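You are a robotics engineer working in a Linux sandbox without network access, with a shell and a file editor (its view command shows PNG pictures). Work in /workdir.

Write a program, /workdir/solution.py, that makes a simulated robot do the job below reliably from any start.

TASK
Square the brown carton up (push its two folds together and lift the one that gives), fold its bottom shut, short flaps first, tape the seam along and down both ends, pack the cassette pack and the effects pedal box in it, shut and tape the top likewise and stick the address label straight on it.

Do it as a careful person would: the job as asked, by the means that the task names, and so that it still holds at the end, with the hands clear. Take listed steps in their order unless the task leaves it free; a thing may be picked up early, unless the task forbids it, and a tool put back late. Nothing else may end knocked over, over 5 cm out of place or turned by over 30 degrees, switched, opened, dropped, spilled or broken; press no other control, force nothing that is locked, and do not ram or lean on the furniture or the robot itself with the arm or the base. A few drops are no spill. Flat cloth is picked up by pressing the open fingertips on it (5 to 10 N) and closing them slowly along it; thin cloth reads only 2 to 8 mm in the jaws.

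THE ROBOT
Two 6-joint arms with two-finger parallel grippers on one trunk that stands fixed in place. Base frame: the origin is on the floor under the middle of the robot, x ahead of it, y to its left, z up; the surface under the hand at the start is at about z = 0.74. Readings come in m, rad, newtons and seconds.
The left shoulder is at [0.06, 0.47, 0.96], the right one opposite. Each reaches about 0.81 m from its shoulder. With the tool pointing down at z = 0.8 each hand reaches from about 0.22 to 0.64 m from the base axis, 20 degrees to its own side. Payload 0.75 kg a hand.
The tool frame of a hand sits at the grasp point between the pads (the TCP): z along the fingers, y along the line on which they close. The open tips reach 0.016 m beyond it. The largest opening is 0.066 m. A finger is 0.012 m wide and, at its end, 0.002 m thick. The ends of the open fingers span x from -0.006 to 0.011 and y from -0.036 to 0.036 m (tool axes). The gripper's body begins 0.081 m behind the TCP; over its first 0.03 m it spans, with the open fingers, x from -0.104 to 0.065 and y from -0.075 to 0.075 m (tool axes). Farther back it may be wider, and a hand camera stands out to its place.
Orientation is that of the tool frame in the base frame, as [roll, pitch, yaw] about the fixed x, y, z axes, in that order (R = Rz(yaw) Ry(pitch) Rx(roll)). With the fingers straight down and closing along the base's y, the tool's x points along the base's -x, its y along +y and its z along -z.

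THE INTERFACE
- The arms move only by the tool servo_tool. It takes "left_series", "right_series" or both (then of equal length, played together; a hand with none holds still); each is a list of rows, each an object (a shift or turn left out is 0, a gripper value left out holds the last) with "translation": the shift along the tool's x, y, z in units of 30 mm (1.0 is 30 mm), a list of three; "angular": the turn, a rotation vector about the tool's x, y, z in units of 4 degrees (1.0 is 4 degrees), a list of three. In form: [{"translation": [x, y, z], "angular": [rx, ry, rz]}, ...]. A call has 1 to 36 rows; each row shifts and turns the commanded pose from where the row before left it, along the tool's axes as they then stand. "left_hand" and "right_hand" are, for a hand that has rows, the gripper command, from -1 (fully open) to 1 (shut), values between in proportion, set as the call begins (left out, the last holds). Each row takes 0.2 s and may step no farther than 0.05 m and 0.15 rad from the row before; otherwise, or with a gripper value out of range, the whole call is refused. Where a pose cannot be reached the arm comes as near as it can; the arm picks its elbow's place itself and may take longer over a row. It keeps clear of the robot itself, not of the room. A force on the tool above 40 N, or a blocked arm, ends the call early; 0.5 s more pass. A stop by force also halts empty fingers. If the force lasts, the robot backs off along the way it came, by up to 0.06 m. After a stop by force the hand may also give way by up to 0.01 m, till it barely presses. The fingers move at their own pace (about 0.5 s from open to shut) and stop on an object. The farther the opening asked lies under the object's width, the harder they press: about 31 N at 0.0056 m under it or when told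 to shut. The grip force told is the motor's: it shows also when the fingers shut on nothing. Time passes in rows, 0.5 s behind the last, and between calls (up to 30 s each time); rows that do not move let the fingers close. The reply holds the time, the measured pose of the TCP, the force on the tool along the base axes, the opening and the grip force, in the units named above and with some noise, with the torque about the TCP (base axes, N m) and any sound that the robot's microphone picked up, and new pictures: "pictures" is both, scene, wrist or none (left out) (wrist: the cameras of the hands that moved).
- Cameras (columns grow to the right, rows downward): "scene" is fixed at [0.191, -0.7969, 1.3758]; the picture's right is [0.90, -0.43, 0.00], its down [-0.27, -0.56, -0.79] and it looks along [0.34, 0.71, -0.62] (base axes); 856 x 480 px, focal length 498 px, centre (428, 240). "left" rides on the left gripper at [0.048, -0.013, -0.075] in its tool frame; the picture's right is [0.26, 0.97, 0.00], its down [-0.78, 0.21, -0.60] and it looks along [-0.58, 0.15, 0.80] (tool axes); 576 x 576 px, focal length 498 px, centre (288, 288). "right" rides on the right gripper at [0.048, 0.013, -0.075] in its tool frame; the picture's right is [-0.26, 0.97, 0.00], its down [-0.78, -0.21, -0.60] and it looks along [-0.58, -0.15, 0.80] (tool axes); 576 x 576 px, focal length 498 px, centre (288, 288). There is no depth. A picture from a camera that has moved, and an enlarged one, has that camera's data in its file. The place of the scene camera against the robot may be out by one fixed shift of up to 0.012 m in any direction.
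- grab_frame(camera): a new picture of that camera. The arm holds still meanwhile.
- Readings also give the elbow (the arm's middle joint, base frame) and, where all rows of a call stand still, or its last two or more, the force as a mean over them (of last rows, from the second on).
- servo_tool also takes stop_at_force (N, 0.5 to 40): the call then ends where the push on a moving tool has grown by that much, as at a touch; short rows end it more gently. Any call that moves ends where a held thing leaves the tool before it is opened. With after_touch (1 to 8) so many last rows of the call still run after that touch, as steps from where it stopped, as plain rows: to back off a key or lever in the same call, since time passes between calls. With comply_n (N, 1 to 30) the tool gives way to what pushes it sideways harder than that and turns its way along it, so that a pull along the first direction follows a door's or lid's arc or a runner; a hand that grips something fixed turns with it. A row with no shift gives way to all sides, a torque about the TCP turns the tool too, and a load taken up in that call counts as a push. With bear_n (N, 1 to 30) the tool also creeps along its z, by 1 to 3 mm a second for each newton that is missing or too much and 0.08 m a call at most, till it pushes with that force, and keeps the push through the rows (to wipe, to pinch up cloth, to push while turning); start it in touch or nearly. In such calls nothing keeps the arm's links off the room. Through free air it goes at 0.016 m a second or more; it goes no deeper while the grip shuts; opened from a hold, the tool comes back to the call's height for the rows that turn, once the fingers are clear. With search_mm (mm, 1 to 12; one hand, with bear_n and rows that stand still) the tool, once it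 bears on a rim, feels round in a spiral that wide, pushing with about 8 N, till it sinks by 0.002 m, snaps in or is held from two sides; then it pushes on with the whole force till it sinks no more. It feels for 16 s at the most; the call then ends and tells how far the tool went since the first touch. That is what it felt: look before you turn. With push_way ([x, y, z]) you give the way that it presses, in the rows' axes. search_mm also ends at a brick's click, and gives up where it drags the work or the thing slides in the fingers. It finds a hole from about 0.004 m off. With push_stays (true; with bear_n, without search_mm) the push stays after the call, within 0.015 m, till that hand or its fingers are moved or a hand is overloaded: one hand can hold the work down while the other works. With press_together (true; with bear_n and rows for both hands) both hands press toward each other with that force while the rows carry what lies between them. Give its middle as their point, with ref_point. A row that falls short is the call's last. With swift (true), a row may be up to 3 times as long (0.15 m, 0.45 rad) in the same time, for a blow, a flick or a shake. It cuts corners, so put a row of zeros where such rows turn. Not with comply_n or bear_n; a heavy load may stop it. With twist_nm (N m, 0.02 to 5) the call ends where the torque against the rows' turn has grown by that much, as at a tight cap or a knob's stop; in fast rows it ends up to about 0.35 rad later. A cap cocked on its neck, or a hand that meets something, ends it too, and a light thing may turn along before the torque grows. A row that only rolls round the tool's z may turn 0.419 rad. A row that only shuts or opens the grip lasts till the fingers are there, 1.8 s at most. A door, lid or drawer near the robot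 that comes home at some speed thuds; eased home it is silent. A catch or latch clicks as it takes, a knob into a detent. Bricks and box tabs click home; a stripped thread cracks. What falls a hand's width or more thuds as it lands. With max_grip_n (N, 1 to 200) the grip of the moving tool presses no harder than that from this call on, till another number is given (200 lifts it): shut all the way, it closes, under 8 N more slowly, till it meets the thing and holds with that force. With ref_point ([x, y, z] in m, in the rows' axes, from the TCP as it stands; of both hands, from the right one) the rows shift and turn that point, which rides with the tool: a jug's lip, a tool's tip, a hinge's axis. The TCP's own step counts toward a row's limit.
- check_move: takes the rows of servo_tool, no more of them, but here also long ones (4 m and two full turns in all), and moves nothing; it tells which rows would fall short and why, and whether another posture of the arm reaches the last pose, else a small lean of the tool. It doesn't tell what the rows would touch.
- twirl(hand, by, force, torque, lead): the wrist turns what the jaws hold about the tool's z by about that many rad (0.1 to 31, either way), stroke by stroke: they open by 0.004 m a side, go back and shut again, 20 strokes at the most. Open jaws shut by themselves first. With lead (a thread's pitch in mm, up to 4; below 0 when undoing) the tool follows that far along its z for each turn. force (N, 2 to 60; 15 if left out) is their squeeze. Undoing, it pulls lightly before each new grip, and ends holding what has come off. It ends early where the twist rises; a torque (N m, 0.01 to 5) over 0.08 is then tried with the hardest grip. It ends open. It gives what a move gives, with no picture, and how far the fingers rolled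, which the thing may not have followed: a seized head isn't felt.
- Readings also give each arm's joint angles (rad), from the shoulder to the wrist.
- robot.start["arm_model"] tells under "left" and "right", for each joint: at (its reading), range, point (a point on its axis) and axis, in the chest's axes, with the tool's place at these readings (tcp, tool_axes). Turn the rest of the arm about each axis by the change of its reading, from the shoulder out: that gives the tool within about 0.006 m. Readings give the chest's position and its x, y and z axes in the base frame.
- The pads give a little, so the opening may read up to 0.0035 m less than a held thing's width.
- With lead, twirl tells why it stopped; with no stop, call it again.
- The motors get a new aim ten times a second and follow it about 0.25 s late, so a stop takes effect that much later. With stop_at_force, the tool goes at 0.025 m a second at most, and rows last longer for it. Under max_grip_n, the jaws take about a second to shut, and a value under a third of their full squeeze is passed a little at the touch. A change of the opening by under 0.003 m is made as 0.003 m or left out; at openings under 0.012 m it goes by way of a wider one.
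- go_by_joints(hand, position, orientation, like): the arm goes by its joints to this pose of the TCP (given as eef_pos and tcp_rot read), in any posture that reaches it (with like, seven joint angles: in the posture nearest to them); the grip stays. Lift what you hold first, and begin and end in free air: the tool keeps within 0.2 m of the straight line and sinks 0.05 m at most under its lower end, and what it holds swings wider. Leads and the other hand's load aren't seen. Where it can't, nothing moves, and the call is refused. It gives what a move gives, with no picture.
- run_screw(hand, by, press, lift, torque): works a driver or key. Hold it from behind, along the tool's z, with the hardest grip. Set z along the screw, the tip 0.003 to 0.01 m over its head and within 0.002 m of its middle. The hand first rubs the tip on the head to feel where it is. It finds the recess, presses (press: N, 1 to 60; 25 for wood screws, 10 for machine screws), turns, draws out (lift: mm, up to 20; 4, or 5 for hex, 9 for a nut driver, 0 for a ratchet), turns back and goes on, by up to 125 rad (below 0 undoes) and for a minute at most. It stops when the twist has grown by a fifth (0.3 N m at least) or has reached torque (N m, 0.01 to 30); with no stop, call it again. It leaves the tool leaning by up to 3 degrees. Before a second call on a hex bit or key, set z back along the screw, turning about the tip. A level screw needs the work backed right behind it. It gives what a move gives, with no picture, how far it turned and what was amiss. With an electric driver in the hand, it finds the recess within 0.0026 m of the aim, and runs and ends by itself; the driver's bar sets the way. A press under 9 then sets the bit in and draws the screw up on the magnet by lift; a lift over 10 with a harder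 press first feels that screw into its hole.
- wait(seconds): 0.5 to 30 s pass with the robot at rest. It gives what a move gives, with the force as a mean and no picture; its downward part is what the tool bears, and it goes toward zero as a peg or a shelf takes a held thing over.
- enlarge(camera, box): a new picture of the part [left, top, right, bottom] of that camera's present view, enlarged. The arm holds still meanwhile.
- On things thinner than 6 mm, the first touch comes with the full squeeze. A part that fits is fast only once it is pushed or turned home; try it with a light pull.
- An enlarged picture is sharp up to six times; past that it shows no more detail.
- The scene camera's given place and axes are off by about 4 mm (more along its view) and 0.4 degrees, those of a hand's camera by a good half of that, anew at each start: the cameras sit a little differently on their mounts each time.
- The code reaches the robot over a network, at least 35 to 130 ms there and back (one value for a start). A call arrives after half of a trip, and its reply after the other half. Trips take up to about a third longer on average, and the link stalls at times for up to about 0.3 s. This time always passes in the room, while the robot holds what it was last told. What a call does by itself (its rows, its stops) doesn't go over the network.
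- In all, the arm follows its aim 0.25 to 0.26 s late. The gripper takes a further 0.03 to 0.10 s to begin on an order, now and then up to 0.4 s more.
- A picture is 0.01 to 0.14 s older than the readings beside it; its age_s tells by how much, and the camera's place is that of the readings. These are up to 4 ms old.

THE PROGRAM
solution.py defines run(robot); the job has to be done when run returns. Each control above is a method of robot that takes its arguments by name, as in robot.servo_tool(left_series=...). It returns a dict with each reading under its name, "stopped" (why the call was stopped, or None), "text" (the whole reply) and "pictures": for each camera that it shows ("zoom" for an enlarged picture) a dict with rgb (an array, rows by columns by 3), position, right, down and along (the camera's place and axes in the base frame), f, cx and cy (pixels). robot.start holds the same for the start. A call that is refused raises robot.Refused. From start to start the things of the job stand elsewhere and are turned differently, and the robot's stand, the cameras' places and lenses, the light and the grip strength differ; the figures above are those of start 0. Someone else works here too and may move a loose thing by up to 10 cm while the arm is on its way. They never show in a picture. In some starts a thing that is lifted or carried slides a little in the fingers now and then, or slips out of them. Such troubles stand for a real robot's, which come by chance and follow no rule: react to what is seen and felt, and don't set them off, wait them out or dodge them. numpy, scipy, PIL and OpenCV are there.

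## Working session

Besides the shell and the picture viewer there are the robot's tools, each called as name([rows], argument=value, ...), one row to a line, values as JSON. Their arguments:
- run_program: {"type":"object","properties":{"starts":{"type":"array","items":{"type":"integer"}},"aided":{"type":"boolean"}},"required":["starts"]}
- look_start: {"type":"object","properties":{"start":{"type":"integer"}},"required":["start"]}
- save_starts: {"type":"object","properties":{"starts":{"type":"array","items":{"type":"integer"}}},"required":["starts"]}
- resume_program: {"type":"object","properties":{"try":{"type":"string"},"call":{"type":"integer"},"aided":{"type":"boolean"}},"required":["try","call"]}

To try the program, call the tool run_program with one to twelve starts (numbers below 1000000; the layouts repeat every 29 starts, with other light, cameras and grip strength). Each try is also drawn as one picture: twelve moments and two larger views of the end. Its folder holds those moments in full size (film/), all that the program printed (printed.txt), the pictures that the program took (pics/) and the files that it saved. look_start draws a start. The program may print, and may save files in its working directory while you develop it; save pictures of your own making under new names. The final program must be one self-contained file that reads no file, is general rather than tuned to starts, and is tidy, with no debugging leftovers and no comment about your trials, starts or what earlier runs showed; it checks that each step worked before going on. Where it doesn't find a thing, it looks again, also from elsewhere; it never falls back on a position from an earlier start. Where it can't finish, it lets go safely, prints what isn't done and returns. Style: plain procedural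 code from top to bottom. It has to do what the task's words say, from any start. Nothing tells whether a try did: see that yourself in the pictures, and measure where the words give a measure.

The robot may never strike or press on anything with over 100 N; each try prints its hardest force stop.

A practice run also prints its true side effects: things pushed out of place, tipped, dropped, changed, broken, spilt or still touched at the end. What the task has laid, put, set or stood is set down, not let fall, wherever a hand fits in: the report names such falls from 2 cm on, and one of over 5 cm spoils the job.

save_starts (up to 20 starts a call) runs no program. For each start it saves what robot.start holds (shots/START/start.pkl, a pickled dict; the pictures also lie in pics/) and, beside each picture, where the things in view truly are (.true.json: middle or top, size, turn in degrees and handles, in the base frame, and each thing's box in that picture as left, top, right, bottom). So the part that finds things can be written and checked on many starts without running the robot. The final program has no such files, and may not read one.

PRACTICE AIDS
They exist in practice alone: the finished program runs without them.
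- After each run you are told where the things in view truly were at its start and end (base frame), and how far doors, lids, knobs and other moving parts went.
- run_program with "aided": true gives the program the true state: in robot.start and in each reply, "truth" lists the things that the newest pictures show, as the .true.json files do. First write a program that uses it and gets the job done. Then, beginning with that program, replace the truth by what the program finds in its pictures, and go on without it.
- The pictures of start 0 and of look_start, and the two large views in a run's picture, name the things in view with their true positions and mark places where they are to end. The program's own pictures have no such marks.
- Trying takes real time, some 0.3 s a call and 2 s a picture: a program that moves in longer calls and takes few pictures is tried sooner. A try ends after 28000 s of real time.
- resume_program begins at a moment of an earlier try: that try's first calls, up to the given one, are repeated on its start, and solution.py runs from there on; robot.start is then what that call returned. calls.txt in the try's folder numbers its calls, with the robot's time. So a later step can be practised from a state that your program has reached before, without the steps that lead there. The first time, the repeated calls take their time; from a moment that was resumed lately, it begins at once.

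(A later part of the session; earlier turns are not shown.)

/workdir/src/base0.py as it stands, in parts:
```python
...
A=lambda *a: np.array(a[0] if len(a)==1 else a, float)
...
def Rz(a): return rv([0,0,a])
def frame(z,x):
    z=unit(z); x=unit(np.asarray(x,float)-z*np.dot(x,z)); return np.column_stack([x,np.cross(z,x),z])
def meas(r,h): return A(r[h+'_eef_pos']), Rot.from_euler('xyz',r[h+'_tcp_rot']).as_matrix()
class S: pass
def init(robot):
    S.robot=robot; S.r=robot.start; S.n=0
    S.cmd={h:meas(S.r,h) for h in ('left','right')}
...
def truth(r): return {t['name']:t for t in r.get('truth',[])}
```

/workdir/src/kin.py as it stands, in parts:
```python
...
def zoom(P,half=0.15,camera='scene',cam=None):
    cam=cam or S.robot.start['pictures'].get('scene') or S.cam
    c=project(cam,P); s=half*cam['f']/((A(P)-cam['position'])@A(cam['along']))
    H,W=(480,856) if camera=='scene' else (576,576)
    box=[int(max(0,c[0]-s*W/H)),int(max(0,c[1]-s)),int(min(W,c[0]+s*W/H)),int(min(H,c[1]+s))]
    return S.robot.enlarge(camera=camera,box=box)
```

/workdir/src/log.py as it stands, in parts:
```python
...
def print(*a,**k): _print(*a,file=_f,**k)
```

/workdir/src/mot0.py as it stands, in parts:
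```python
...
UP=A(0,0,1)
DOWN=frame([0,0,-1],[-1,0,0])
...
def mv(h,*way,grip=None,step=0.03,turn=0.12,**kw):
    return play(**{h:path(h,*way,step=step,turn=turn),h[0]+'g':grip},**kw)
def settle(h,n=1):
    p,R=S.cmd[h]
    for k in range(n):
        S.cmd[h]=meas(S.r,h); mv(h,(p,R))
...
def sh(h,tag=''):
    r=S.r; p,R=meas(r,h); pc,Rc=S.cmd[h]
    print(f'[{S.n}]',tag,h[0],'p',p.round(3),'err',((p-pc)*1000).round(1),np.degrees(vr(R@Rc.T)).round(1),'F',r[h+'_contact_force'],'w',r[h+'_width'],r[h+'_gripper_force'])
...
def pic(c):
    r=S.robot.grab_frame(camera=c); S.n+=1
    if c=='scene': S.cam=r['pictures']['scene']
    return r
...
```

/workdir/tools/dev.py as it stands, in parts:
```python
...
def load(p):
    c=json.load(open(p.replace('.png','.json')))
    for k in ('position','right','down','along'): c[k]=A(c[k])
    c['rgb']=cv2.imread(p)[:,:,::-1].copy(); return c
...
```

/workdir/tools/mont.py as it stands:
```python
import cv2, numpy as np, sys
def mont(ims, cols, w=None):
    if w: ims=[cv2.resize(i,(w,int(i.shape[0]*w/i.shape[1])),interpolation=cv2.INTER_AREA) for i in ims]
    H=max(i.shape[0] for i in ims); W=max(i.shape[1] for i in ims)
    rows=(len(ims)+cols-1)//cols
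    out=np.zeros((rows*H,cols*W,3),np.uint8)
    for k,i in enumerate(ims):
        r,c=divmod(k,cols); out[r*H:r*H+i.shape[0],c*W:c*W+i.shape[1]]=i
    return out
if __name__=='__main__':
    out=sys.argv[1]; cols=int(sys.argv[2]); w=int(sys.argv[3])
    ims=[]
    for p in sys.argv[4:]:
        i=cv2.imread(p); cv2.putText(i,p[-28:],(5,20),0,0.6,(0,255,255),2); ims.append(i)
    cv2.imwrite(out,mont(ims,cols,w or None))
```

View /workdir/view/a.png

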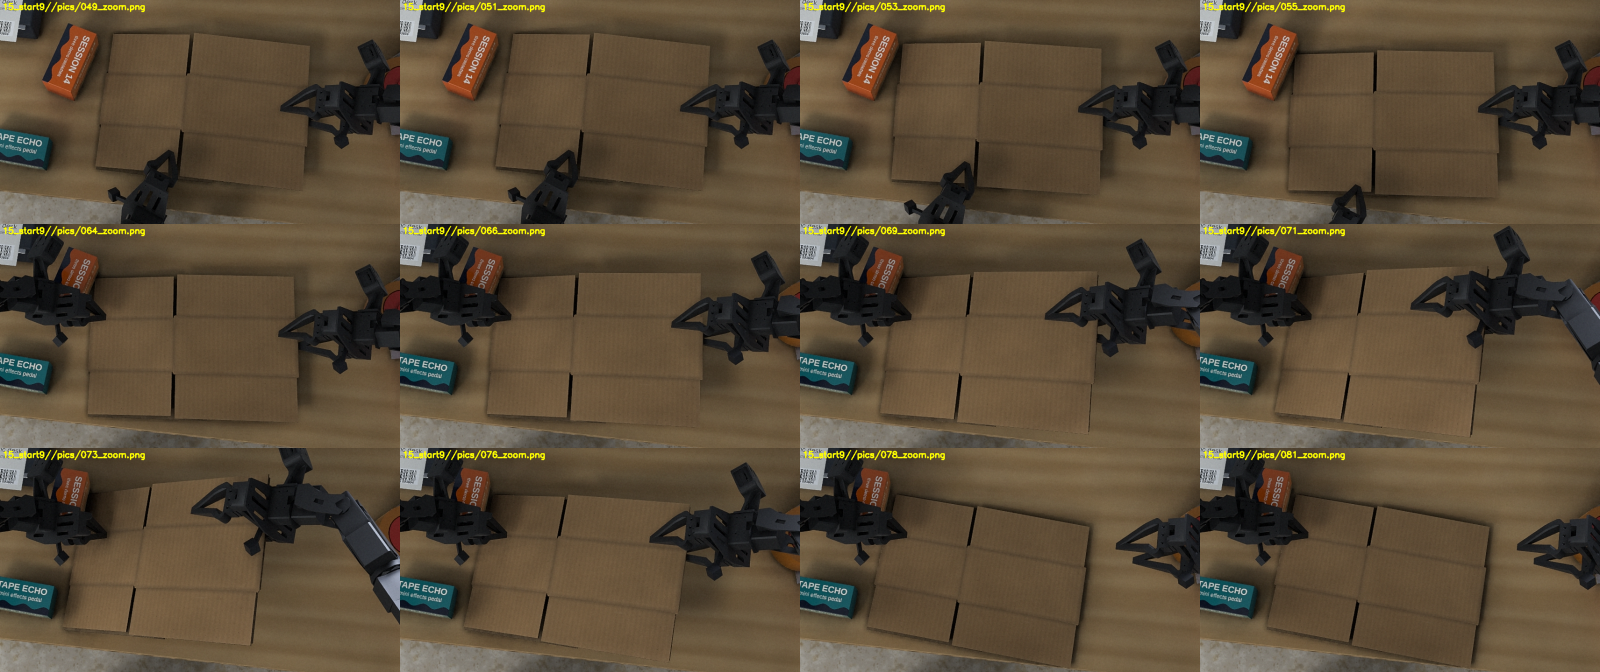

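```bash
cd /workdir && ls && cat src/base0.py src/kin.py src/mot0.py && cat exp/e3.py && cat tools/last.sh && ls runs
```

```text
__pycache__
exp
mk.sh
pics
runs
shots
solution.py
src
start0
tools
view
import numpy as np, cv2, json, pickle
from scipy.spatial.transform import Rotation as Rot
np.set_printoptions(precision=4, suppress=True, linewidth=200)
A=lambda *a: np.array(a[0] if len(a)==1 else a, float)
def unit(v):
    v=np.asarray(v,float); return v/np.linalg.norm(v)
def rv(v): return Rot.from_rotvec(v).as_matrix()
def vr(R): return Rot.from_matrix(R).as_rotvec()
def Rz(a): return rv([0,0,a])
def frame(z,x):
    z=unit(z); x=unit(np.asarray(x,float)-z*np.dot(x,z)); return np.column_stack([x,np.cross(z,x),z])
def meas(r,h): return A(r[h+'_eef_pos']), Rot.from_euler('xyz',r[h+'_tcp_rot']).as_matrix()
class S: pass
def init(robot):
    S.robot=robot; S.r=robot.start; S.n=0
    S.cmd={h:meas(S.r,h) for h in ('left','right')}
def rows_to(p,R,path):
    rows=[]
    for p2,R2 in path:
        rows.append({'translation':[float(x) for x in R.T@(p2-p)/0.03],'angular':[float(x) for x in vr(R.T@R2)/np.radians(4)]})
        p,R=p2,R2
    return rows
def line(p,R,p2,R2,step=0.03,turn=0.12,n=None):
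    w=vr(R.T@R2)
    n=n or max(1,int(np.ceil(max(np.linalg.norm(p2-p)/step,np.linalg.norm(w)/turn))))
    return [(p+(p2-p)*k/n,R@rv(w*k/n)) for k in range(1,n+1)]
def show(tag=''):
    r=S.r
    for h in ('left','right'):
        p,R=meas(r,h); pc,Rc=S.cmd[h]
        print(tag,h,'p',p,'err',p-pc,np.degrees(vr(R@Rc.T)).round(1),'F',r[h+'_contact_force'],'w',r[h+'_width'],'stop',r['stopped'])
def move(h,p2,R2=None,grip=None,step=0.03,turn=0.12,**kw):
    p,R=S.cmd[h]
    if R2 is None: R2=R
    path=line(p,R,A(p2),R2,step,turn)
    for i in range(0,len(path),36):
        a={h+'_series':rows_to(*S.cmd[h],path[i:i+36])}
        if grip is not None: a[h+'_hand']=grip
        S.r=S.robot.servo_tool(**a,**kw); S.cmd[h]=path[i:i+36][-1]
    return S.r
def truth(r): return {t['name']:t for t in r.get('truth',[])}
def Ry(a): return rv([0,a,0])
def Rx(a): return rv([a,0,0])
SIDE={'left':-1.0,'right':1.0}
SHOULDER={'left':A(0.06,0.47,0.96),'right':A(0.06,-0.47,0.96)}
UPPER,BEND,FORE,HAND=0.30585,0.1959,0.3,0.1997
LIMITS=A([[-3.05,3.05],[-1.815,1.22],[0.035,3.10],[-3.05,3.05],[-1.83,2.199],[-3.05,3.05]])
def joints(r,h):
    q=A(r[h+'_joint angles'])[[0,1,3,4,5,6]]; s=SIDE[h]
    return q*A(s,1,1,s,1,s)
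def fk(h,q):
    B=Rz(q[0]); e=SHOULDER[h]+B@Ry(q[1]+BEND)@A(0,0,UPPER)
    F=B@Ry(q[1]+q[2]); w=e+F[:,2]*FORE
    R=F@Rz(q[3])@Ry(q[4])@Rz(q[5])
    return w+R[:,2]*HAND,R,e,w
def wrap(a): return (a+np.pi)%(2*np.pi)-np.pi
def ik(h,p,R):
    d=p-R[:,2]*HAND-SHOULDER[h]; D=np.linalg.norm(d)
    if D>=UPPER+FORE-1e-4 or D<0.03: return []
    q0=np.arctan2(d[1],d[0]); el=np.arctan2(np.hypot(d[0],d[1]),d[2])
    a=np.arccos((UPPER**2+D*D-FORE**2)/(2*UPPER*D)); b=np.arccos((FORE**2+D*D-UPPER**2)/(2*FORE*D))
    q1=el-a-BEND; q2=el+b-q1
    M=(Rz(q0)@Ry(q1+q2)).T@R
    q4=np.arccos(np.clip(M[2,2],-1,1)); q3=np.arctan2(M[1,2],M[0,2]); q5=np.arctan2(M[2,1],-M[2,0])
    return [A(q0,q1,q2,q3,q4,q5),A(q0,q1,q2,wrap(q3+np.pi),-q4,wrap(q5+np.pi))]
def margin(q): return min((q-LIMITS[:,0]).min(),(LIMITS[:,1]-q).min())
def reach(h,p,R): return UPPER+FORE-np.linalg.norm(p-R[:,2]*HAND-SHOULDER[h])
def project(cam,P):
    d=A(P)-cam['position']; z=d@A(cam['along'])
    return np.stack([cam['cx']+cam['f']*(d@A(cam['right']))/z,cam['cy']+cam['f']*(d@A(cam['down']))/z],-1)
def ray(cam,px):
    px=A(px); return A(cam['along'])+((px[...,0:1]-cam['cx'])*A(cam['right'])+(px[...,1:2]-cam['cy'])*A(cam['down']))/cam['f']
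def on_plane(cam,px,z):
    d=ray(cam,px); return A(cam['position'])+d*((z-cam['position'][2])/d[...,2:3])
def zoom(P,half=0.15,camera='scene',cam=None):
    cam=cam or S.robot.start['pictures'].get('scene') or S.cam
    c=project(cam,P); s=half*cam['f']/((A(P)-cam['position'])@A(cam['along']))
    H,W=(480,856) if camera=='scene' else (576,576)
    box=[int(max(0,c[0]-s*W/H)),int(max(0,c[1]-s)),int(min(W,c[0]+s*W/H)),int(min(H,c[1]+s))]
    return S.robot.enlarge(camera=camera,box=box)
HANDS=('left','right')
UP=A(0,0,1)
DOWN=frame([0,0,-1],[-1,0,0])
def play(left=None,right=None,lg=None,rg=None,**kw):
    paths={h:list(p) for h,p in (('left',left),('right',right)) if p}
    n=max(len(p) for p in paths.values())
    for h,p in paths.items():
        p+= [p[-1]]*(n-len(p))
        for pp,RR in p:
            s=ik(h,pp,RR)
            if not s or max(margin(q) for q in s)<0: print('UNREACHABLE',h,pp,RR[:,2],reach(h,pp,RR),s); break
    pics=kw.pop('pictures',None)
    for i in range(0,n,36):
        a={}
        for h,g in (('left',lg),('right',rg)):
            if h in paths:
                a[h+'_series']=rows_to(*S.cmd[h],paths[h][i:i+36])
                if g is not None: a[h+'_hand']=g
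        if pics and i+36>=n: a['pictures']=pics
        S.r=S.robot.servo_tool(**a,**kw); S.n+=1
        for h in paths: S.cmd[h]=paths[h][i:i+36][-1]
        if S.r['stopped']:
            print('STOPPED',S.r['stopped'][:90])
            for h in paths: S.cmd[h]=meas(S.r,h)
            break
    return S.r
def path(h,*way,step=0.03,turn=0.12):
    p,R=S.cmd[h]; out=[]
    for w in way:
        p2,R2=w if isinstance(w,tuple) else (w,R)
        out+=line(p,R,A(p2),R2,step,turn); p,R=A(p2),R2
    return out
def mv(h,*way,grip=None,step=0.03,turn=0.12,**kw):
    return play(**{h:path(h,*way,step=step,turn=turn),h[0]+'g':grip},**kw)
def settle(h,n=1):
    p,R=S.cmd[h]
    for k in range(n):
        S.cmd[h]=meas(S.r,h); mv(h,(p,R))
def jpath(h,p2,R2,flip=None):
    q=joints(S.r,h); p,R=S.cmd[h]
    q=min(ik(h,p,R),key=lambda s:np.abs(wrap(s-q)).sum())
    s=[x for x in ik(h,A(p2),R2) if margin(x)>0]
    q2=min(s,key=lambda s:np.abs(s-q).sum()) if flip is None else ik(h,A(p2),R2)[flip]
    n=2
    while True:
        out=[fk(h,q+(q2-q)*k/n)[:2] for k in range(n+1)]
        if all(np.linalg.norm(a[0]-b[0])<0.04 and np.linalg.norm(vr(a[1].T@b[1]))<0.13 for a,b in zip(out,out[1:])) and np.abs(q2-q).max()/n<0.2: return out[1:]
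        n+=1
def jmv(h,p2,R2,grip=None,flip=None,**kw): return play(**{h:jpath(h,p2,R2,flip),h[0]+'g':grip},**kw)
def sh(h,tag=''):
    r=S.r; p,R=meas(r,h); pc,Rc=S.cmd[h]
    print(f'[{S.n}]',tag,h[0],'p',p.round(3),'err',((p-pc)*1000).round(1),np.degrees(vr(R@Rc.T)).round(1),'F',r[h+'_contact_force'],'w',r[h+'_width'],r[h+'_gripper_force'])
def tr(r,names=('brown carton',)):
    T=truth(r); s=''
    for n in names:
        if n in T: t=T[n]; s+=f"{n} {t['centre']} yaw {t['yaw']} tilt {t['tilt']} | "
    for n,t in sorted(T.items()):
        if 'now' in t: w=n.split()[2:]; s+=''.join(x[0] for x in w[:2])+f"={t['now']:.0f} "
    print('   T:',s); return T
def snap(P,half=0.2,names=('brown carton',)):
    r=zoom(P,half,cam=S.cam); S.n+=1; return tr(r,names)
def pic(c):
    r=S.robot.grab_frame(camera=c); S.n+=1
    if c=='scene': S.cam=r['pictures']['scene']
    return r
def opening(w): return float(np.clip(1-2*w/0.066,-1,1))
def touch(h,d=-UP,far=0.04,step=0.004,lag=0.0025,coarse=0):
    # creep along d till the hand stops following
    if coarse: mv(h,S.cmd[h][0]+d*coarse,step=0.008)
    moving=bool(coarse)
    for k in range(int(far/step)):
        p0=meas(S.r,h)[0]; mv(h,S.cmd[h][0]+d*step); g=(meas(S.r,h)[0]-p0)@d
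        if g>step-lag+0.001: moving=True
        elif moving and g<step-lag: return True
    return False
def cam_in_tool(h):
    s=SIDE[h]
    Ct=np.column_stack([[-0.26*s,0.97,0],[-0.78,-0.21*s,-0.6],[-0.58,-0.15*s,0.8]]); U,_,V=np.linalg.svd(Ct)
    return A(0.048,0.013*s,-0.075),U@V
def lookpose(h,pos,look,zmin=0.77):
    best=None; pc,Ct=cam_in_tool(h)
    for roll in np.radians(np.arange(0,360,10)):
        al=unit(look-pos); x=unit(np.cross(al,[0.3,1,0.1])); x=rv(al*roll)@x
        R=np.column_stack([x,np.cross(al,x),al])@Ct.T; p=pos-R@pc
        pts=p+A([[0,0.036,0.016],[0,-0.036,0.016],[0.065,0,-0.075],[-0.104,0,-0.1],[0.025,0.075,-0.08],[0.025,-0.075,-0.08],[-0.025,0.075,-0.08],[-0.025,-0.075,-0.08],[0.03,0.03,-0.2],[-0.03,-0.03,-0.2]])@R.T
        for q in ik(h,p,R)[:1]:
            if pts[:,2].min()>zmin and margin(q)>0.1:
                sc=min(margin(q),reach(h,p,R)*10)-0.1*abs(q[5])-0.1*abs(q[3])
                if best is None or sc>best[0]: best=(sc,p,R)
    return best and best[1:]
def run(robot):
    init(robot); pic('scene')
    a=np.radians(-91); u=A(np.cos(a),np.sin(a),0); v=A(-u[1],u[0],0); c=A(0.496,-0.059,0.74)
    snap(c+u*0.07); mv('left',S.cmd['left'][0]+UP*0.005); snap(c+u*0.07); mv('left',S.cmd['left'][0]-v*0.03+UP*0.005,step=0.005); snap(c+u*0.07); mv('left',S.cmd['left'][0]-v*0.05+UP*0.02); snap(c+u*0.07)
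    Rl=frame(u*0.7+v*0.1-UP*0.7,-v); pl=c-u*0.117-v*0.0-Rl[:,2]*0.016
    mv('left',S.cmd['left'][0]+UP*0.12); jmv('left',pl+UP*0.12,Rl,grip=1); mv('left',pl+UP*0.03); settle('left'); touch('left',coarse=0.025); sh('left'); snap(c+u*0.07)
    Rr=S.cmd['right'][1]; low=Rr[:,1]*np.sign(-Rr[2,1])*0.034+Rr[:,2]*0.016
    c=c-u*0.01
    for a0,a1 in ((25,40),(40,65),(65,90),(90,115)):
        P=[]
        for a in np.radians(np.arange(a0+5,a1+1,5)):
            P.append((c+u*0.105+UP*0.004+0.135*(u*np.cos(a)+UP*np.sin(a))-low,Rr))
        play(right=P); sh('right'); sh('left'); snap(c+u*0.07)
    P=[]
    for a in np.radians(np.arange(110,59,-5)):
        P.append((c+u*0.105+0.135*(u*np.cos(a)+UP*np.sin(a))-low,Rr))
    play(right=P); sh('right'); sh('left'); snap(c+u*0.07)
    mv('right',S.cmd['right'][0]+u*0.1); snap(c+u*0.07)
    robot.wait(seconds=20); snap(c+u*0.07)
#!/bin/bash
# usage: last.sh [cols] [width] [pattern]
d=$(ls -d /workdir/runs/*/ | sort | tail -1); echo $d; cat $d/printed.txt $d/log.txt | cut -c1-260
python3 /workdir/tools/mont.py /workdir/view/a.png ${1:-3} ${2:-600} $(ls $d/pics/*.png | grep -v '/000_' | grep -E "${3:-png}")
002_start1
004_start1
005_start9
006_start9
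007_start9
008_start9
009_start9
010_start9
011_start9
012_start9
013_start9
014_start9
015_start9
```

View /workdir/start0/pics/000_scene.png

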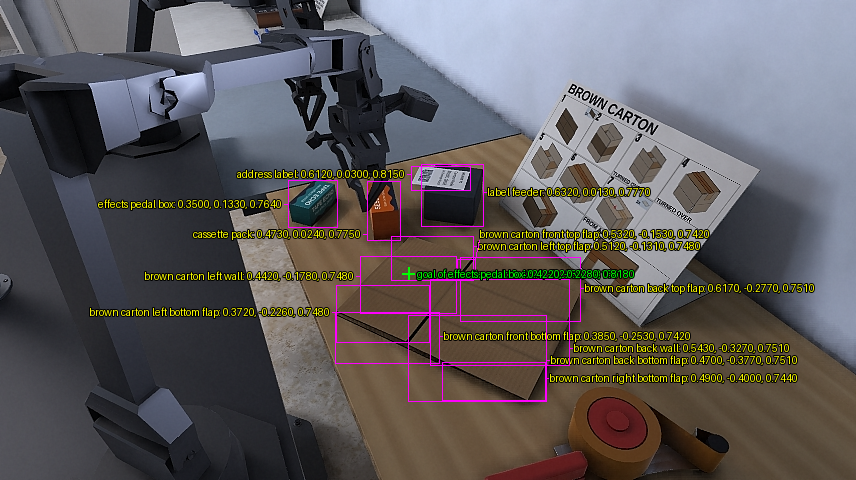

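```bash
cd /workdir && python3 -c "
import json
for t in json.load(open('shots/9/pics/'+[f for f in __import__('os').listdir('shots/9/pics') if 'scene' in f and 'true' in f][0])):
    if 'flap' in t['name'] or 'wall' in t['name']: 
        if 'front bottom' not in t['name']: continue
    print(t)
"; ls shots/9/pics; cat runs/013_start9/calls.txt | cut -c1-150 | head -50; ls exp
```

```text
000_left.json
000_left.png
000_left.true.json
000_right.json
000_right.png
000_right.true.json
000_scene.json
000_scene.png
000_scene.true.json
1 2.4 s servo_tool
2 3.8 s servo_tool
3 4.6 s servo_tool
4 5.8 s servo_tool
5 6.7 s servo_tool
6 9.0 s servo_tool
7 10.3 s servo_tool
8 10.4 s grab_frame
9 12.5 s servo_tool
10 16.7 s servo_tool
11 18.1 s servo_tool
12 18.9 s servo_tool
13 20.2 s servo_tool
14 21.0 s servo_tool
15 21.8 s servo_tool
16 22.6 s servo_tool
17 23.4 s servo_tool
18 24.2 s servo_tool
19 25.0 s servo_tool
20 26.6 s servo_tool
21 26.6 s grab_frame
22 26.8 s enlarge
23 28.6 s servo_tool
24 28.6 s grab_frame
25 29.9 s servo_tool
26 30.6 s servo_tool
27 31.4 s servo_tool
28 32.2 s servo_tool
29 33.0 s servo_tool
30 33.8 s servo_tool
31 35.2 s servo_tool
32 36.4 s servo_tool
33 36.5 s enlarge
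34 37.7 s servo_tool
35 37.8 s enlarge
36 39.0 s servo_tool
37 39.1 s enlarge
38 40.3 s servo_tool
39 40.4 s enlarge
40 41.6 s servo_tool
41 41.7 s enlarge
42 41.8 s grab_frame
e1.py
e2.py
e3.py
e4.pyTraceback (most recent call last):
  File "<string>", line 4, in <module>
    if 'flap' in t['name'] or 'wall' in t['name']:
                 ~^^^^^^^^
TypeError: string indices must be integers, not 'str'
```

```bash
cd /workdir && cat exp/e2.py; cat tools/dev.py; cat src/log.py mk.sh; cat runs/015_start9/printed.txt | head -30
```

```text
def run(robot):
    init(robot)
    T=truth(robot.start); g=T['red tape gun']; c=A(g['centre']); a=np.radians(g['yaw']); u=A(np.cos(a),np.sin(a),0); v=A(-u[1],u[0],0)
    down=frame([0,0,-1],[-1,0,0])
    r=move('left',A(0.25,0.5,1.1),down)
    P=A(0.45,-0.12,1.0)
    R=frame([0,1,0],[0,0,-1])
    print(robot.check_move(right_series=rows_to(*S.cmd['right'],[(P,R)]))['text'])
    r=robot.go_by_joints(hand='right',position=list(P),orientation=list(Rot.from_matrix(R).as_euler('xyz'))); S.r=r; S.cmd['right']=(P,R); print(r['text']); show()
    zoom(P-A(0,0.1,0),0.12)
    move('right',P,R@Rz(np.pi/2)); show(); zoom(P-A(0,0.1,0),0.12)
    move('right',P,R@Rz(np.pi/2),grip=1); move('right',P,R@Rz(np.pi/2),grip=1); move('right',P,R); show(); zoom(P-A(0,0.1,0),0.12)
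    move('right',A(0.45,-0.3,1.0),down,grip=-1); show()
    n=c+u*0.14
    for pos,look in ((n+A(-0.03,0,0.17),n),(n+A(0,0.14,0.13),n),(n+A(0.05,-0.15,0.13),n)):
        # camera at pos looking at look
        best=None
        for roll in np.radians(np.arange(0,360,15)):
            al=unit(look-pos); x=unit(np.cross(al,[0.3,1,0.1])); x=rv(al*roll)@x
            C=np.column_stack([x,np.cross(al,x),al])
            Ct=np.column_stack([[-0.26,0.97,0],[-0.78,-0.21,-0.6],[-0.58,-0.15,0.8]]); U,_,V=np.linalg.svd(Ct); Ct=U@V
            R=C@Ct.T; p=pos-R@A(0.048,0.013,-0.075)
            s=ik('right',p,R)
            if s and p[2]>0.83:
                sc=min(margin(s[0]),reach('right',p,R)*10)-0.1*abs(s[0][5])-0.1*abs(s[0][3])
                if best is None or sc>best[0]: best=(sc,p,R)
        print(best)
        if best is None: continue
        move('right',A(0.5,-0.47,1.0),down)
        r=move('right',best[1],best[2],pictures='wrist'); show()
        robot.enlarge(camera='right',box=[168,168,408,408])
import sys,os,glob
os.chdir('/workdir')
exec(open('src/base0.py').read()); exec(open('src/kin.py').read())
sys.path.insert(0,'/workdir/tools')
from mont import mont
def load(p):
    c=json.load(open(p.replace('.png','.json')))
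    for k in ('position','right','down','along'): c[k]=A(c[k])
    c['rgb']=cv2.imread(p)[:,:,::-1].copy(); return c
def rect(cam,o,u,v,ur,vr_,res=0.0005):
    a=np.arange(ur[0],ur[1],res); b=np.arange(vr_[1],vr_[0],-res)
    P=o+a[None,:,None]*u+b[:,None,None]*v
    px=project(cam,P).astype(np.float32)
    return cv2.remap(cam['rgb'],px[...,0],px[...,1],cv2.INTER_CUBIC)
def grid(im,ur,vr_,res,st=0.01):
    im=im.copy(); ov=im.copy()
    for a in np.arange(np.ceil(ur[0]/st)*st,ur[1],st):
        x=int(round((a-ur[0])/res)); cv2.line(ov,(x,0),(x,im.shape[0]),(0,255,255),1)
        if round(a/st)%2==0: cv2.putText(im,str(int(round(a*1000))),(x-12,12),0,0.4,(255,255,255),1)
    for b in np.arange(np.ceil(vr_[0]/st)*st,vr_[1],st):
        y=int(round((vr_[1]-b)/res)); cv2.line(ov,(0,y),(im.shape[1],y),(0,255,255),1)
        if round(b/st)%2==0: cv2.putText(im,str(int(round(b*1000))),(2,y+4),0,0.4,(255,255,255),1)
    return cv2.addWeighted(im,0.8,ov,0.2,0)
def save(p,rgb): cv2.imwrite(p,np.ascontiguousarray(rgb[:,:,::-1]))
_f=open('log.txt','w',buffering=1); _print=print
def print(*a,**k): _print(*a,file=_f,**k)
#!/bin/bash
cat src/base0.py src/log.py src/kin.py src/mot0.py "$@" > solution.py; python3 -m py_compile solution.py
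```

```bash
cd /workdir && python3 -c "
import json
d=json.load(open('shots/9/pics/000_scene.true.json'))
print(type(d), d.keys() if isinstance(d,dict) else '')
for k,t in (d.items() if isinstance(d,dict) else enumerate(d)):
    if isinstance(t,list):
        for x in t:
            if isinstance(x,dict) and ('flap' in x['name'] or 'wall' in x['name']) and 'front bottom' not in x['name']: continue
            print(x)
    else: print(k,t)
"; cat exp/e4.py
```

```text
<class 'dict'> dict_keys(['time_s', 'things'])
time_s 0.0
{'name': 'brown carton', 'centre': [0.49, -0.055, 0.742], 'size': [0.21, 0.101, 0.004], 'yaw': -90.0, 'tilt': 0, 'foot_top_z': [0.74, 0.743]}
{'name': 'cassette pack', 'centre': [0.548, 0.108, 0.775], 'size': [0.112, 0.054, 0.07], 'yaw': 164.0, 'tilt': 0, 'foot_top_z': [0.74, 0.81], 'box': [340, 172, 394, 245]}
{'name': 'brown carton inside', 'top': [0.445, -0.055, 0.818], 'size': [0.198, 0.138], 'yaw': -90.0}
{'name': 'effects pedal box', 'centre': [0.387, 0.18, 0.764], 'size': [0.105, 0.052, 0.048], 'yaw': -94.0, 'tilt': 0, 'foot_top_z': [0.74, 0.788], 'box': [284, 271, 351, 311]}
{'name': 'address label', 'centre': [0.62, 0.24, 0.815], 'size': [0.076, 0.114, 0.0], 'yaw': -90.0, 'tilt': 0, 'foot_top_z': [0.814, 0.816], 'box': [275, 128, 325, 189]}
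{'name': 'brown carton front bottom flap', 'centre': [0.401, -0.055, 0.742], 'handles': [[0.371, -0.021, 0.742]], 'moves': 'turns', 'axis': [0.0, 1.0, 0.0], 'pivot': [0.439, -0.055, 0.742], 'now': 0.0, 'shut_open': [90.0, 0.0], 'box': [389, 297, 499, 325]}
{'name': 'label feeder', 'centre': [0.646, 0.24, 0.777], 'size': [0.12, 0.118, 0.075], 'yaw': -90.0, 'tilt': 0, 'foot_top_z': [0.74, 0.815], 'box': [267, 114, 345, 187]}
{'name': 'red tape gun', 'centre': [0.529, -0.486, 0.769], 'size': [0.307, 0.125, 0.058], 'yaw': 10.0, 'tilt': 0, 'foot_top_z': [0.74, 0.798], 'handles': [[0.44, -0.519, 0.769]], 'box': [642, 169, 718, 337]}
def run(robot):
    init(robot); S.cam=robot.start['pictures']['scene']
    c=A(0.49,-0.055,0.745); a=np.radians(-90); u=A(np.cos(a),np.sin(a),0); v=A(-u[1],u[0],0)
    mv('left',A(0.3,0.4,1.05))
    for look,off in ((c+u*0.255-v*0.09,u*0.07-v*0.15+UP*0.08),(c+u*0.08-v*0.125,-v*0.15+UP*0.07+u*0.05),(c-u*0.105-v*0.09,-u*0.0-v*0.17+UP*0.08)):
        w=lookpose('right',look+off,look,0.76); print(w)
        if w is None: continue
        jmv('right',w[0]+UP*0.1,w[1]); mv('right',w); settle('right'); sh('right')
        r=pic('right'); robot.enlarge(camera='right',box=[150,150,426,426]); mv('right',w[0]+UP*0.1)
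```

View /workdir/shots/9/pics/000_scene.png

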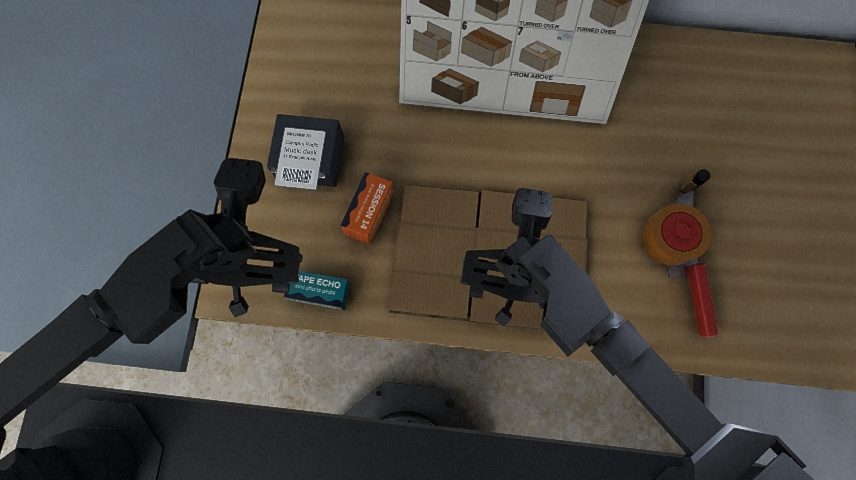

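```bash
cd /workdir && cat > exp/g1.py <<'EOF'
G=('red tape gun',)
def gunrel():
    r=zoom(meas(S.r,'right')[0]-meas(S.r,'right')[1][:,0]*0.07,0.17,cam=S.cam); S.n+=1
    T=truth(r); g=T.get('red tape gun'); p,R=meas(S.r,'right')
    if g: print('   gun',g['centre'],g['yaw'],g['tilt'],'rel c',(R.T@(A(g['centre'])-p)*1000).round(1),'h',(R.T@(A(g['handles'][0])-p)*1000).round(1))
    print('   names',[n for n in T if 'carton' not in n])
def run(robot):
    init(robot); S.cam=robot.start['pictures']['scene']
    T=truth(robot.start); g=T['red tape gun']; c=A(g['centre']); a=np.radians(g['yaw']); u=A(np.cos(a),np.sin(a),0); v=A(-u[1],u[0],0)
    mv('left',A(0.3,0.4,1.05))
    R=frame(-UP,-u); p=c-u*0.055-v*0.017; p[2]=0.764
    mv('right',(p+UP*0.12,R),grip=-1); settle('right'); mv('right',p+UP*0.04,step=0.015); settle('right'); pic('right')
    mv('right',p,step=0.01); settle('right'); sh('right'); mv('right',p,p,p,grip=1); sh('right'); gunrel(); pic('right')
    mv('right',p+UP*0.1,step=0.01); sh('right'); gunrel(); pic('right')
    robot.wait(seconds=3); gunrel()
    P=A(0.4,-0.3,0.98)
    mv('right',(P,DOWN),step=0.02); sh('right'); gunrel()
    Ru=frame([0,1,0],[-1,0,0])
    mv('right',(P,Ru),turn=0.08); sh('right'); gunrel(); pic('right')
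    mv('right',(P,Ru@Rz(0.7)),turn=0.08); sh('right'); gunrel(); pic('right')
EOF
./mk.sh exp/g1.py
```

```text
(no output)
```

run_program(starts=[9], aided=true)

```text
start 9: the program ran to its end; ended at 30 s after 24 calls; force stops 0; side effects: post gun is still touched; picture: runs/016_start9/film.png
truly, at the start (base frame, m): brown carton middle [0.49, -0.055, 0.742], turned -90.0 degrees; cassette pack middle [0.548, 0.108, 0.775], turned 164.0 degrees; brown carton inside top [0.445, -0.055, 0.818], turned -90.0 degrees; effects pedal box middle [0.387, 0.18, 0.764], turned -94.0 degrees; address label middle [0.62, 0.24, 0.815], turned -90.0 degrees; brown carton back bottom flap middle [0.401, -0.205, 0.751], turned to 0.0 degrees (shut 90.0, open 0.0); brown carton front bottom flap middle [0.401, -0.055, 0.742], turned to 0.0 degrees (shut 90.0, open 0.0); brown carton back wall middle [0.49, -0.205, 0.751], turned to 178.0 degrees (shut 90.0, open 0.0); brown carton left bottom flap middle [0.405, -0.025, 0.748], turned to 0.0 degrees (shut 90.0, open 0.0); brown carton left wall middle [0.49, -0.025, 0.748], turned to 2.0 degrees (shut 90.0, open 0.0); brown carton back top flap middle [0.579, -0.205, 0.751], turned to 0.0 degrees (shut 90.0, open 0.0); brown carton front top flap middle [0.579, -0.055, 0.742], turned to 0.0 degrees (shut 90.0, open 0.0); brown carton left top flap middle [0.575, -0.025, 0.748], turned to 0.0 degrees (shut 90.0, open 0.0); label feeder middle [0.646, 0.24, 0.777], turned -90.0 degrees; red tape gun middle [0.529, -0.486, 0.769], turned 10.0 degrees
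truly, at the end (base frame, m): brown carton middle [0.49, -0.055, 0.742], turned -90.0 degrees; cassette pack middle [0.548, 0.108, 0.775], turned 164.0 degrees; brown carton inside top [0.445, -0.055, 0.818], turned -90.0 degrees; effects pedal box middle [0.387, 0.18, 0.764], turned -94.0 degrees; address label middle [0.62, 0.24, 0.815], turned -90.0 degrees; red tape gun middle [0.46, -0.277, 0.946], turned 39.0 degrees; brown carton back bottom flap middle [0.401, -0.205, 0.751], turned to 0.0 degrees (shut 90.0, open 0.0); brown carton back wall middle [0.49, -0.205, 0.751], turned to 178.0 degrees (shut 90.0, open 0.0); brown carton back top flap middle [0.579, -0.205, 0.751], turned to 0.0 degrees (shut 90.0, open 0.0); brown carton front bottom flap middle [0.401, -0.055, 0.742], turned to 0.0 degrees (shut 90.0, open 0.0); brown carton left bottom flap middle [0.405, -0.025, 0.748], turned to 0.0 degrees (shut 90.0, open 0.0); brown carton left wall middle [0.49, -0.025, 0.748], turned to 2.0 degrees (shut 90.0, open 0.0); brown carton front top flap middle [0.579, -0.055, 0.742], turned to 0.0 degrees (shut 90.0, open 0.0); brown carton left top flap middle [0.575, -0.025, 0.748], turned to 0.0 degrees (shut 90.0, open 0.0)
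truly, parts that move: brown carton back bottom flap turns from 90 (shut) to 0 (open) degrees: 0 at the start, 0 to 0 on the way, 0 at the end; brown carton front bottom flap turns from 90 (shut) to 0 (open) degrees: 0 at the start, 0 to 0 on the way, 0 at the end; brown carton back wall turns from 90 (shut) to 0 (open) degrees: 178 at the start, 178 to 178 on the way, 178 at the end; brown carton left bottom flap turns from 90 (shut) to 0 (open) degrees: 0 at the start, 0 to 0 on the way, 0 at the end; brown carton left wall turns from 90 (shut) to 0 (open) degrees: 2 at the start, 2 to 2 on the way, 2 at the end; brown carton back top flap turns from 90 (shut) to 0 (open) degrees: 0 at the start, 0 to 0 on the way, 0 at the end; brown carton front top flap turns from 90 (shut) to 0 (open) degrees: 0 at the start, 0 to 0 on the way, 0 at the end; brown carton left top flap turns from 90 (shut) to 0 (open) degrees: 0 at the start, 0 to 0 on the way, 0 at the end
```

```bash
cd /workdir && tools/last.sh 4 450
```

```text
/workdir/runs/016_start9/
[8]  r p [ 0.475 -0.512  0.761] err [-2.8 -0.  -2.8] [-0.   0.3 -0.2] F [-4.6, 0.2, 1.2] w 0.066 0.2
[9]  r p [ 0.474 -0.512  0.761] err [-3.4  0.3 -3.3] [-0.   0.6  0.1] F [-5.1, 0.9, 1.8] w 0.0219 33.0
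   gun [0.529, -0.487, 0.769] 9.0 0 rel c [-58.1  15.   -8.9] h [36.   0.3 -7.9]
   names ['cassette pack', 'effects pedal box', 'address label', 'red tape gun']
[12]  r p [ 0.468 -0.511  0.839] err [ -9.8   1.6 -25.4] [ 0.3  3.4 -0.1] F [-0.1, -0.5, -6.6] w 0.0218 32.9
   gun [0.525, -0.487, 0.822] 7.0 22 rel c [-61.1  13.4  13.3] h [ 28.2   1.6 -16.8]
   names ['cassette pack', 'effects pedal box', 'address label', 'red tape gun']
   gun [0.526, -0.487, 0.823] 7.0 23 rel c [-62.   13.2  12.2] h [ 27.3   1.5 -18.8]
   names ['cassette pack', 'effects pedal box', 'address label', 'red tape gun']
[16]  r p [ 0.398 -0.302  0.956] err [ -2.5  -2.2 -24.2] [-1.8  3.1  0.1] F [0.1, -0.5, -7.5] w 0.0218 32.8
   gun [0.449, -0.285, 0.919] -3.0 40 rel c [-53.4  18.2  33.4] h [ 21.8   2.5 -23.1]
   names ['cassette pack', 'effects pedal box', 'address label', 'red tape gun']
[18]  r p [ 0.4   -0.298  0.973] err [-0.3  1.9 -7.3] [-1.6  1.7  0.2] F [0.8, 0.1, -1.7] w 0.0216 33.1
   gun [0.463, -0.272, 0.987] 34.0 91 rel c [-62.9  16.9  25.4] h [ 14.9   2.1 -26.9]
   names ['cassette pack', 'effects pedal box', 'address label', 'red tape gun']
[21]  r p [ 0.4   -0.299  0.972] err [-0.4  1.4 -7.8] [-1.  1.  0.] F [-0.4, -0.3, -2.3] w 0.0218 32.8
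   gun [0.46, -0.277, 0.946] 39.0 112 rel c [-62.5  20.3  22.1] h [ 18.    6.  -25.7]
   names ['cassette pack', 'effects pedal box', 'address label', 'red tape gun']
```

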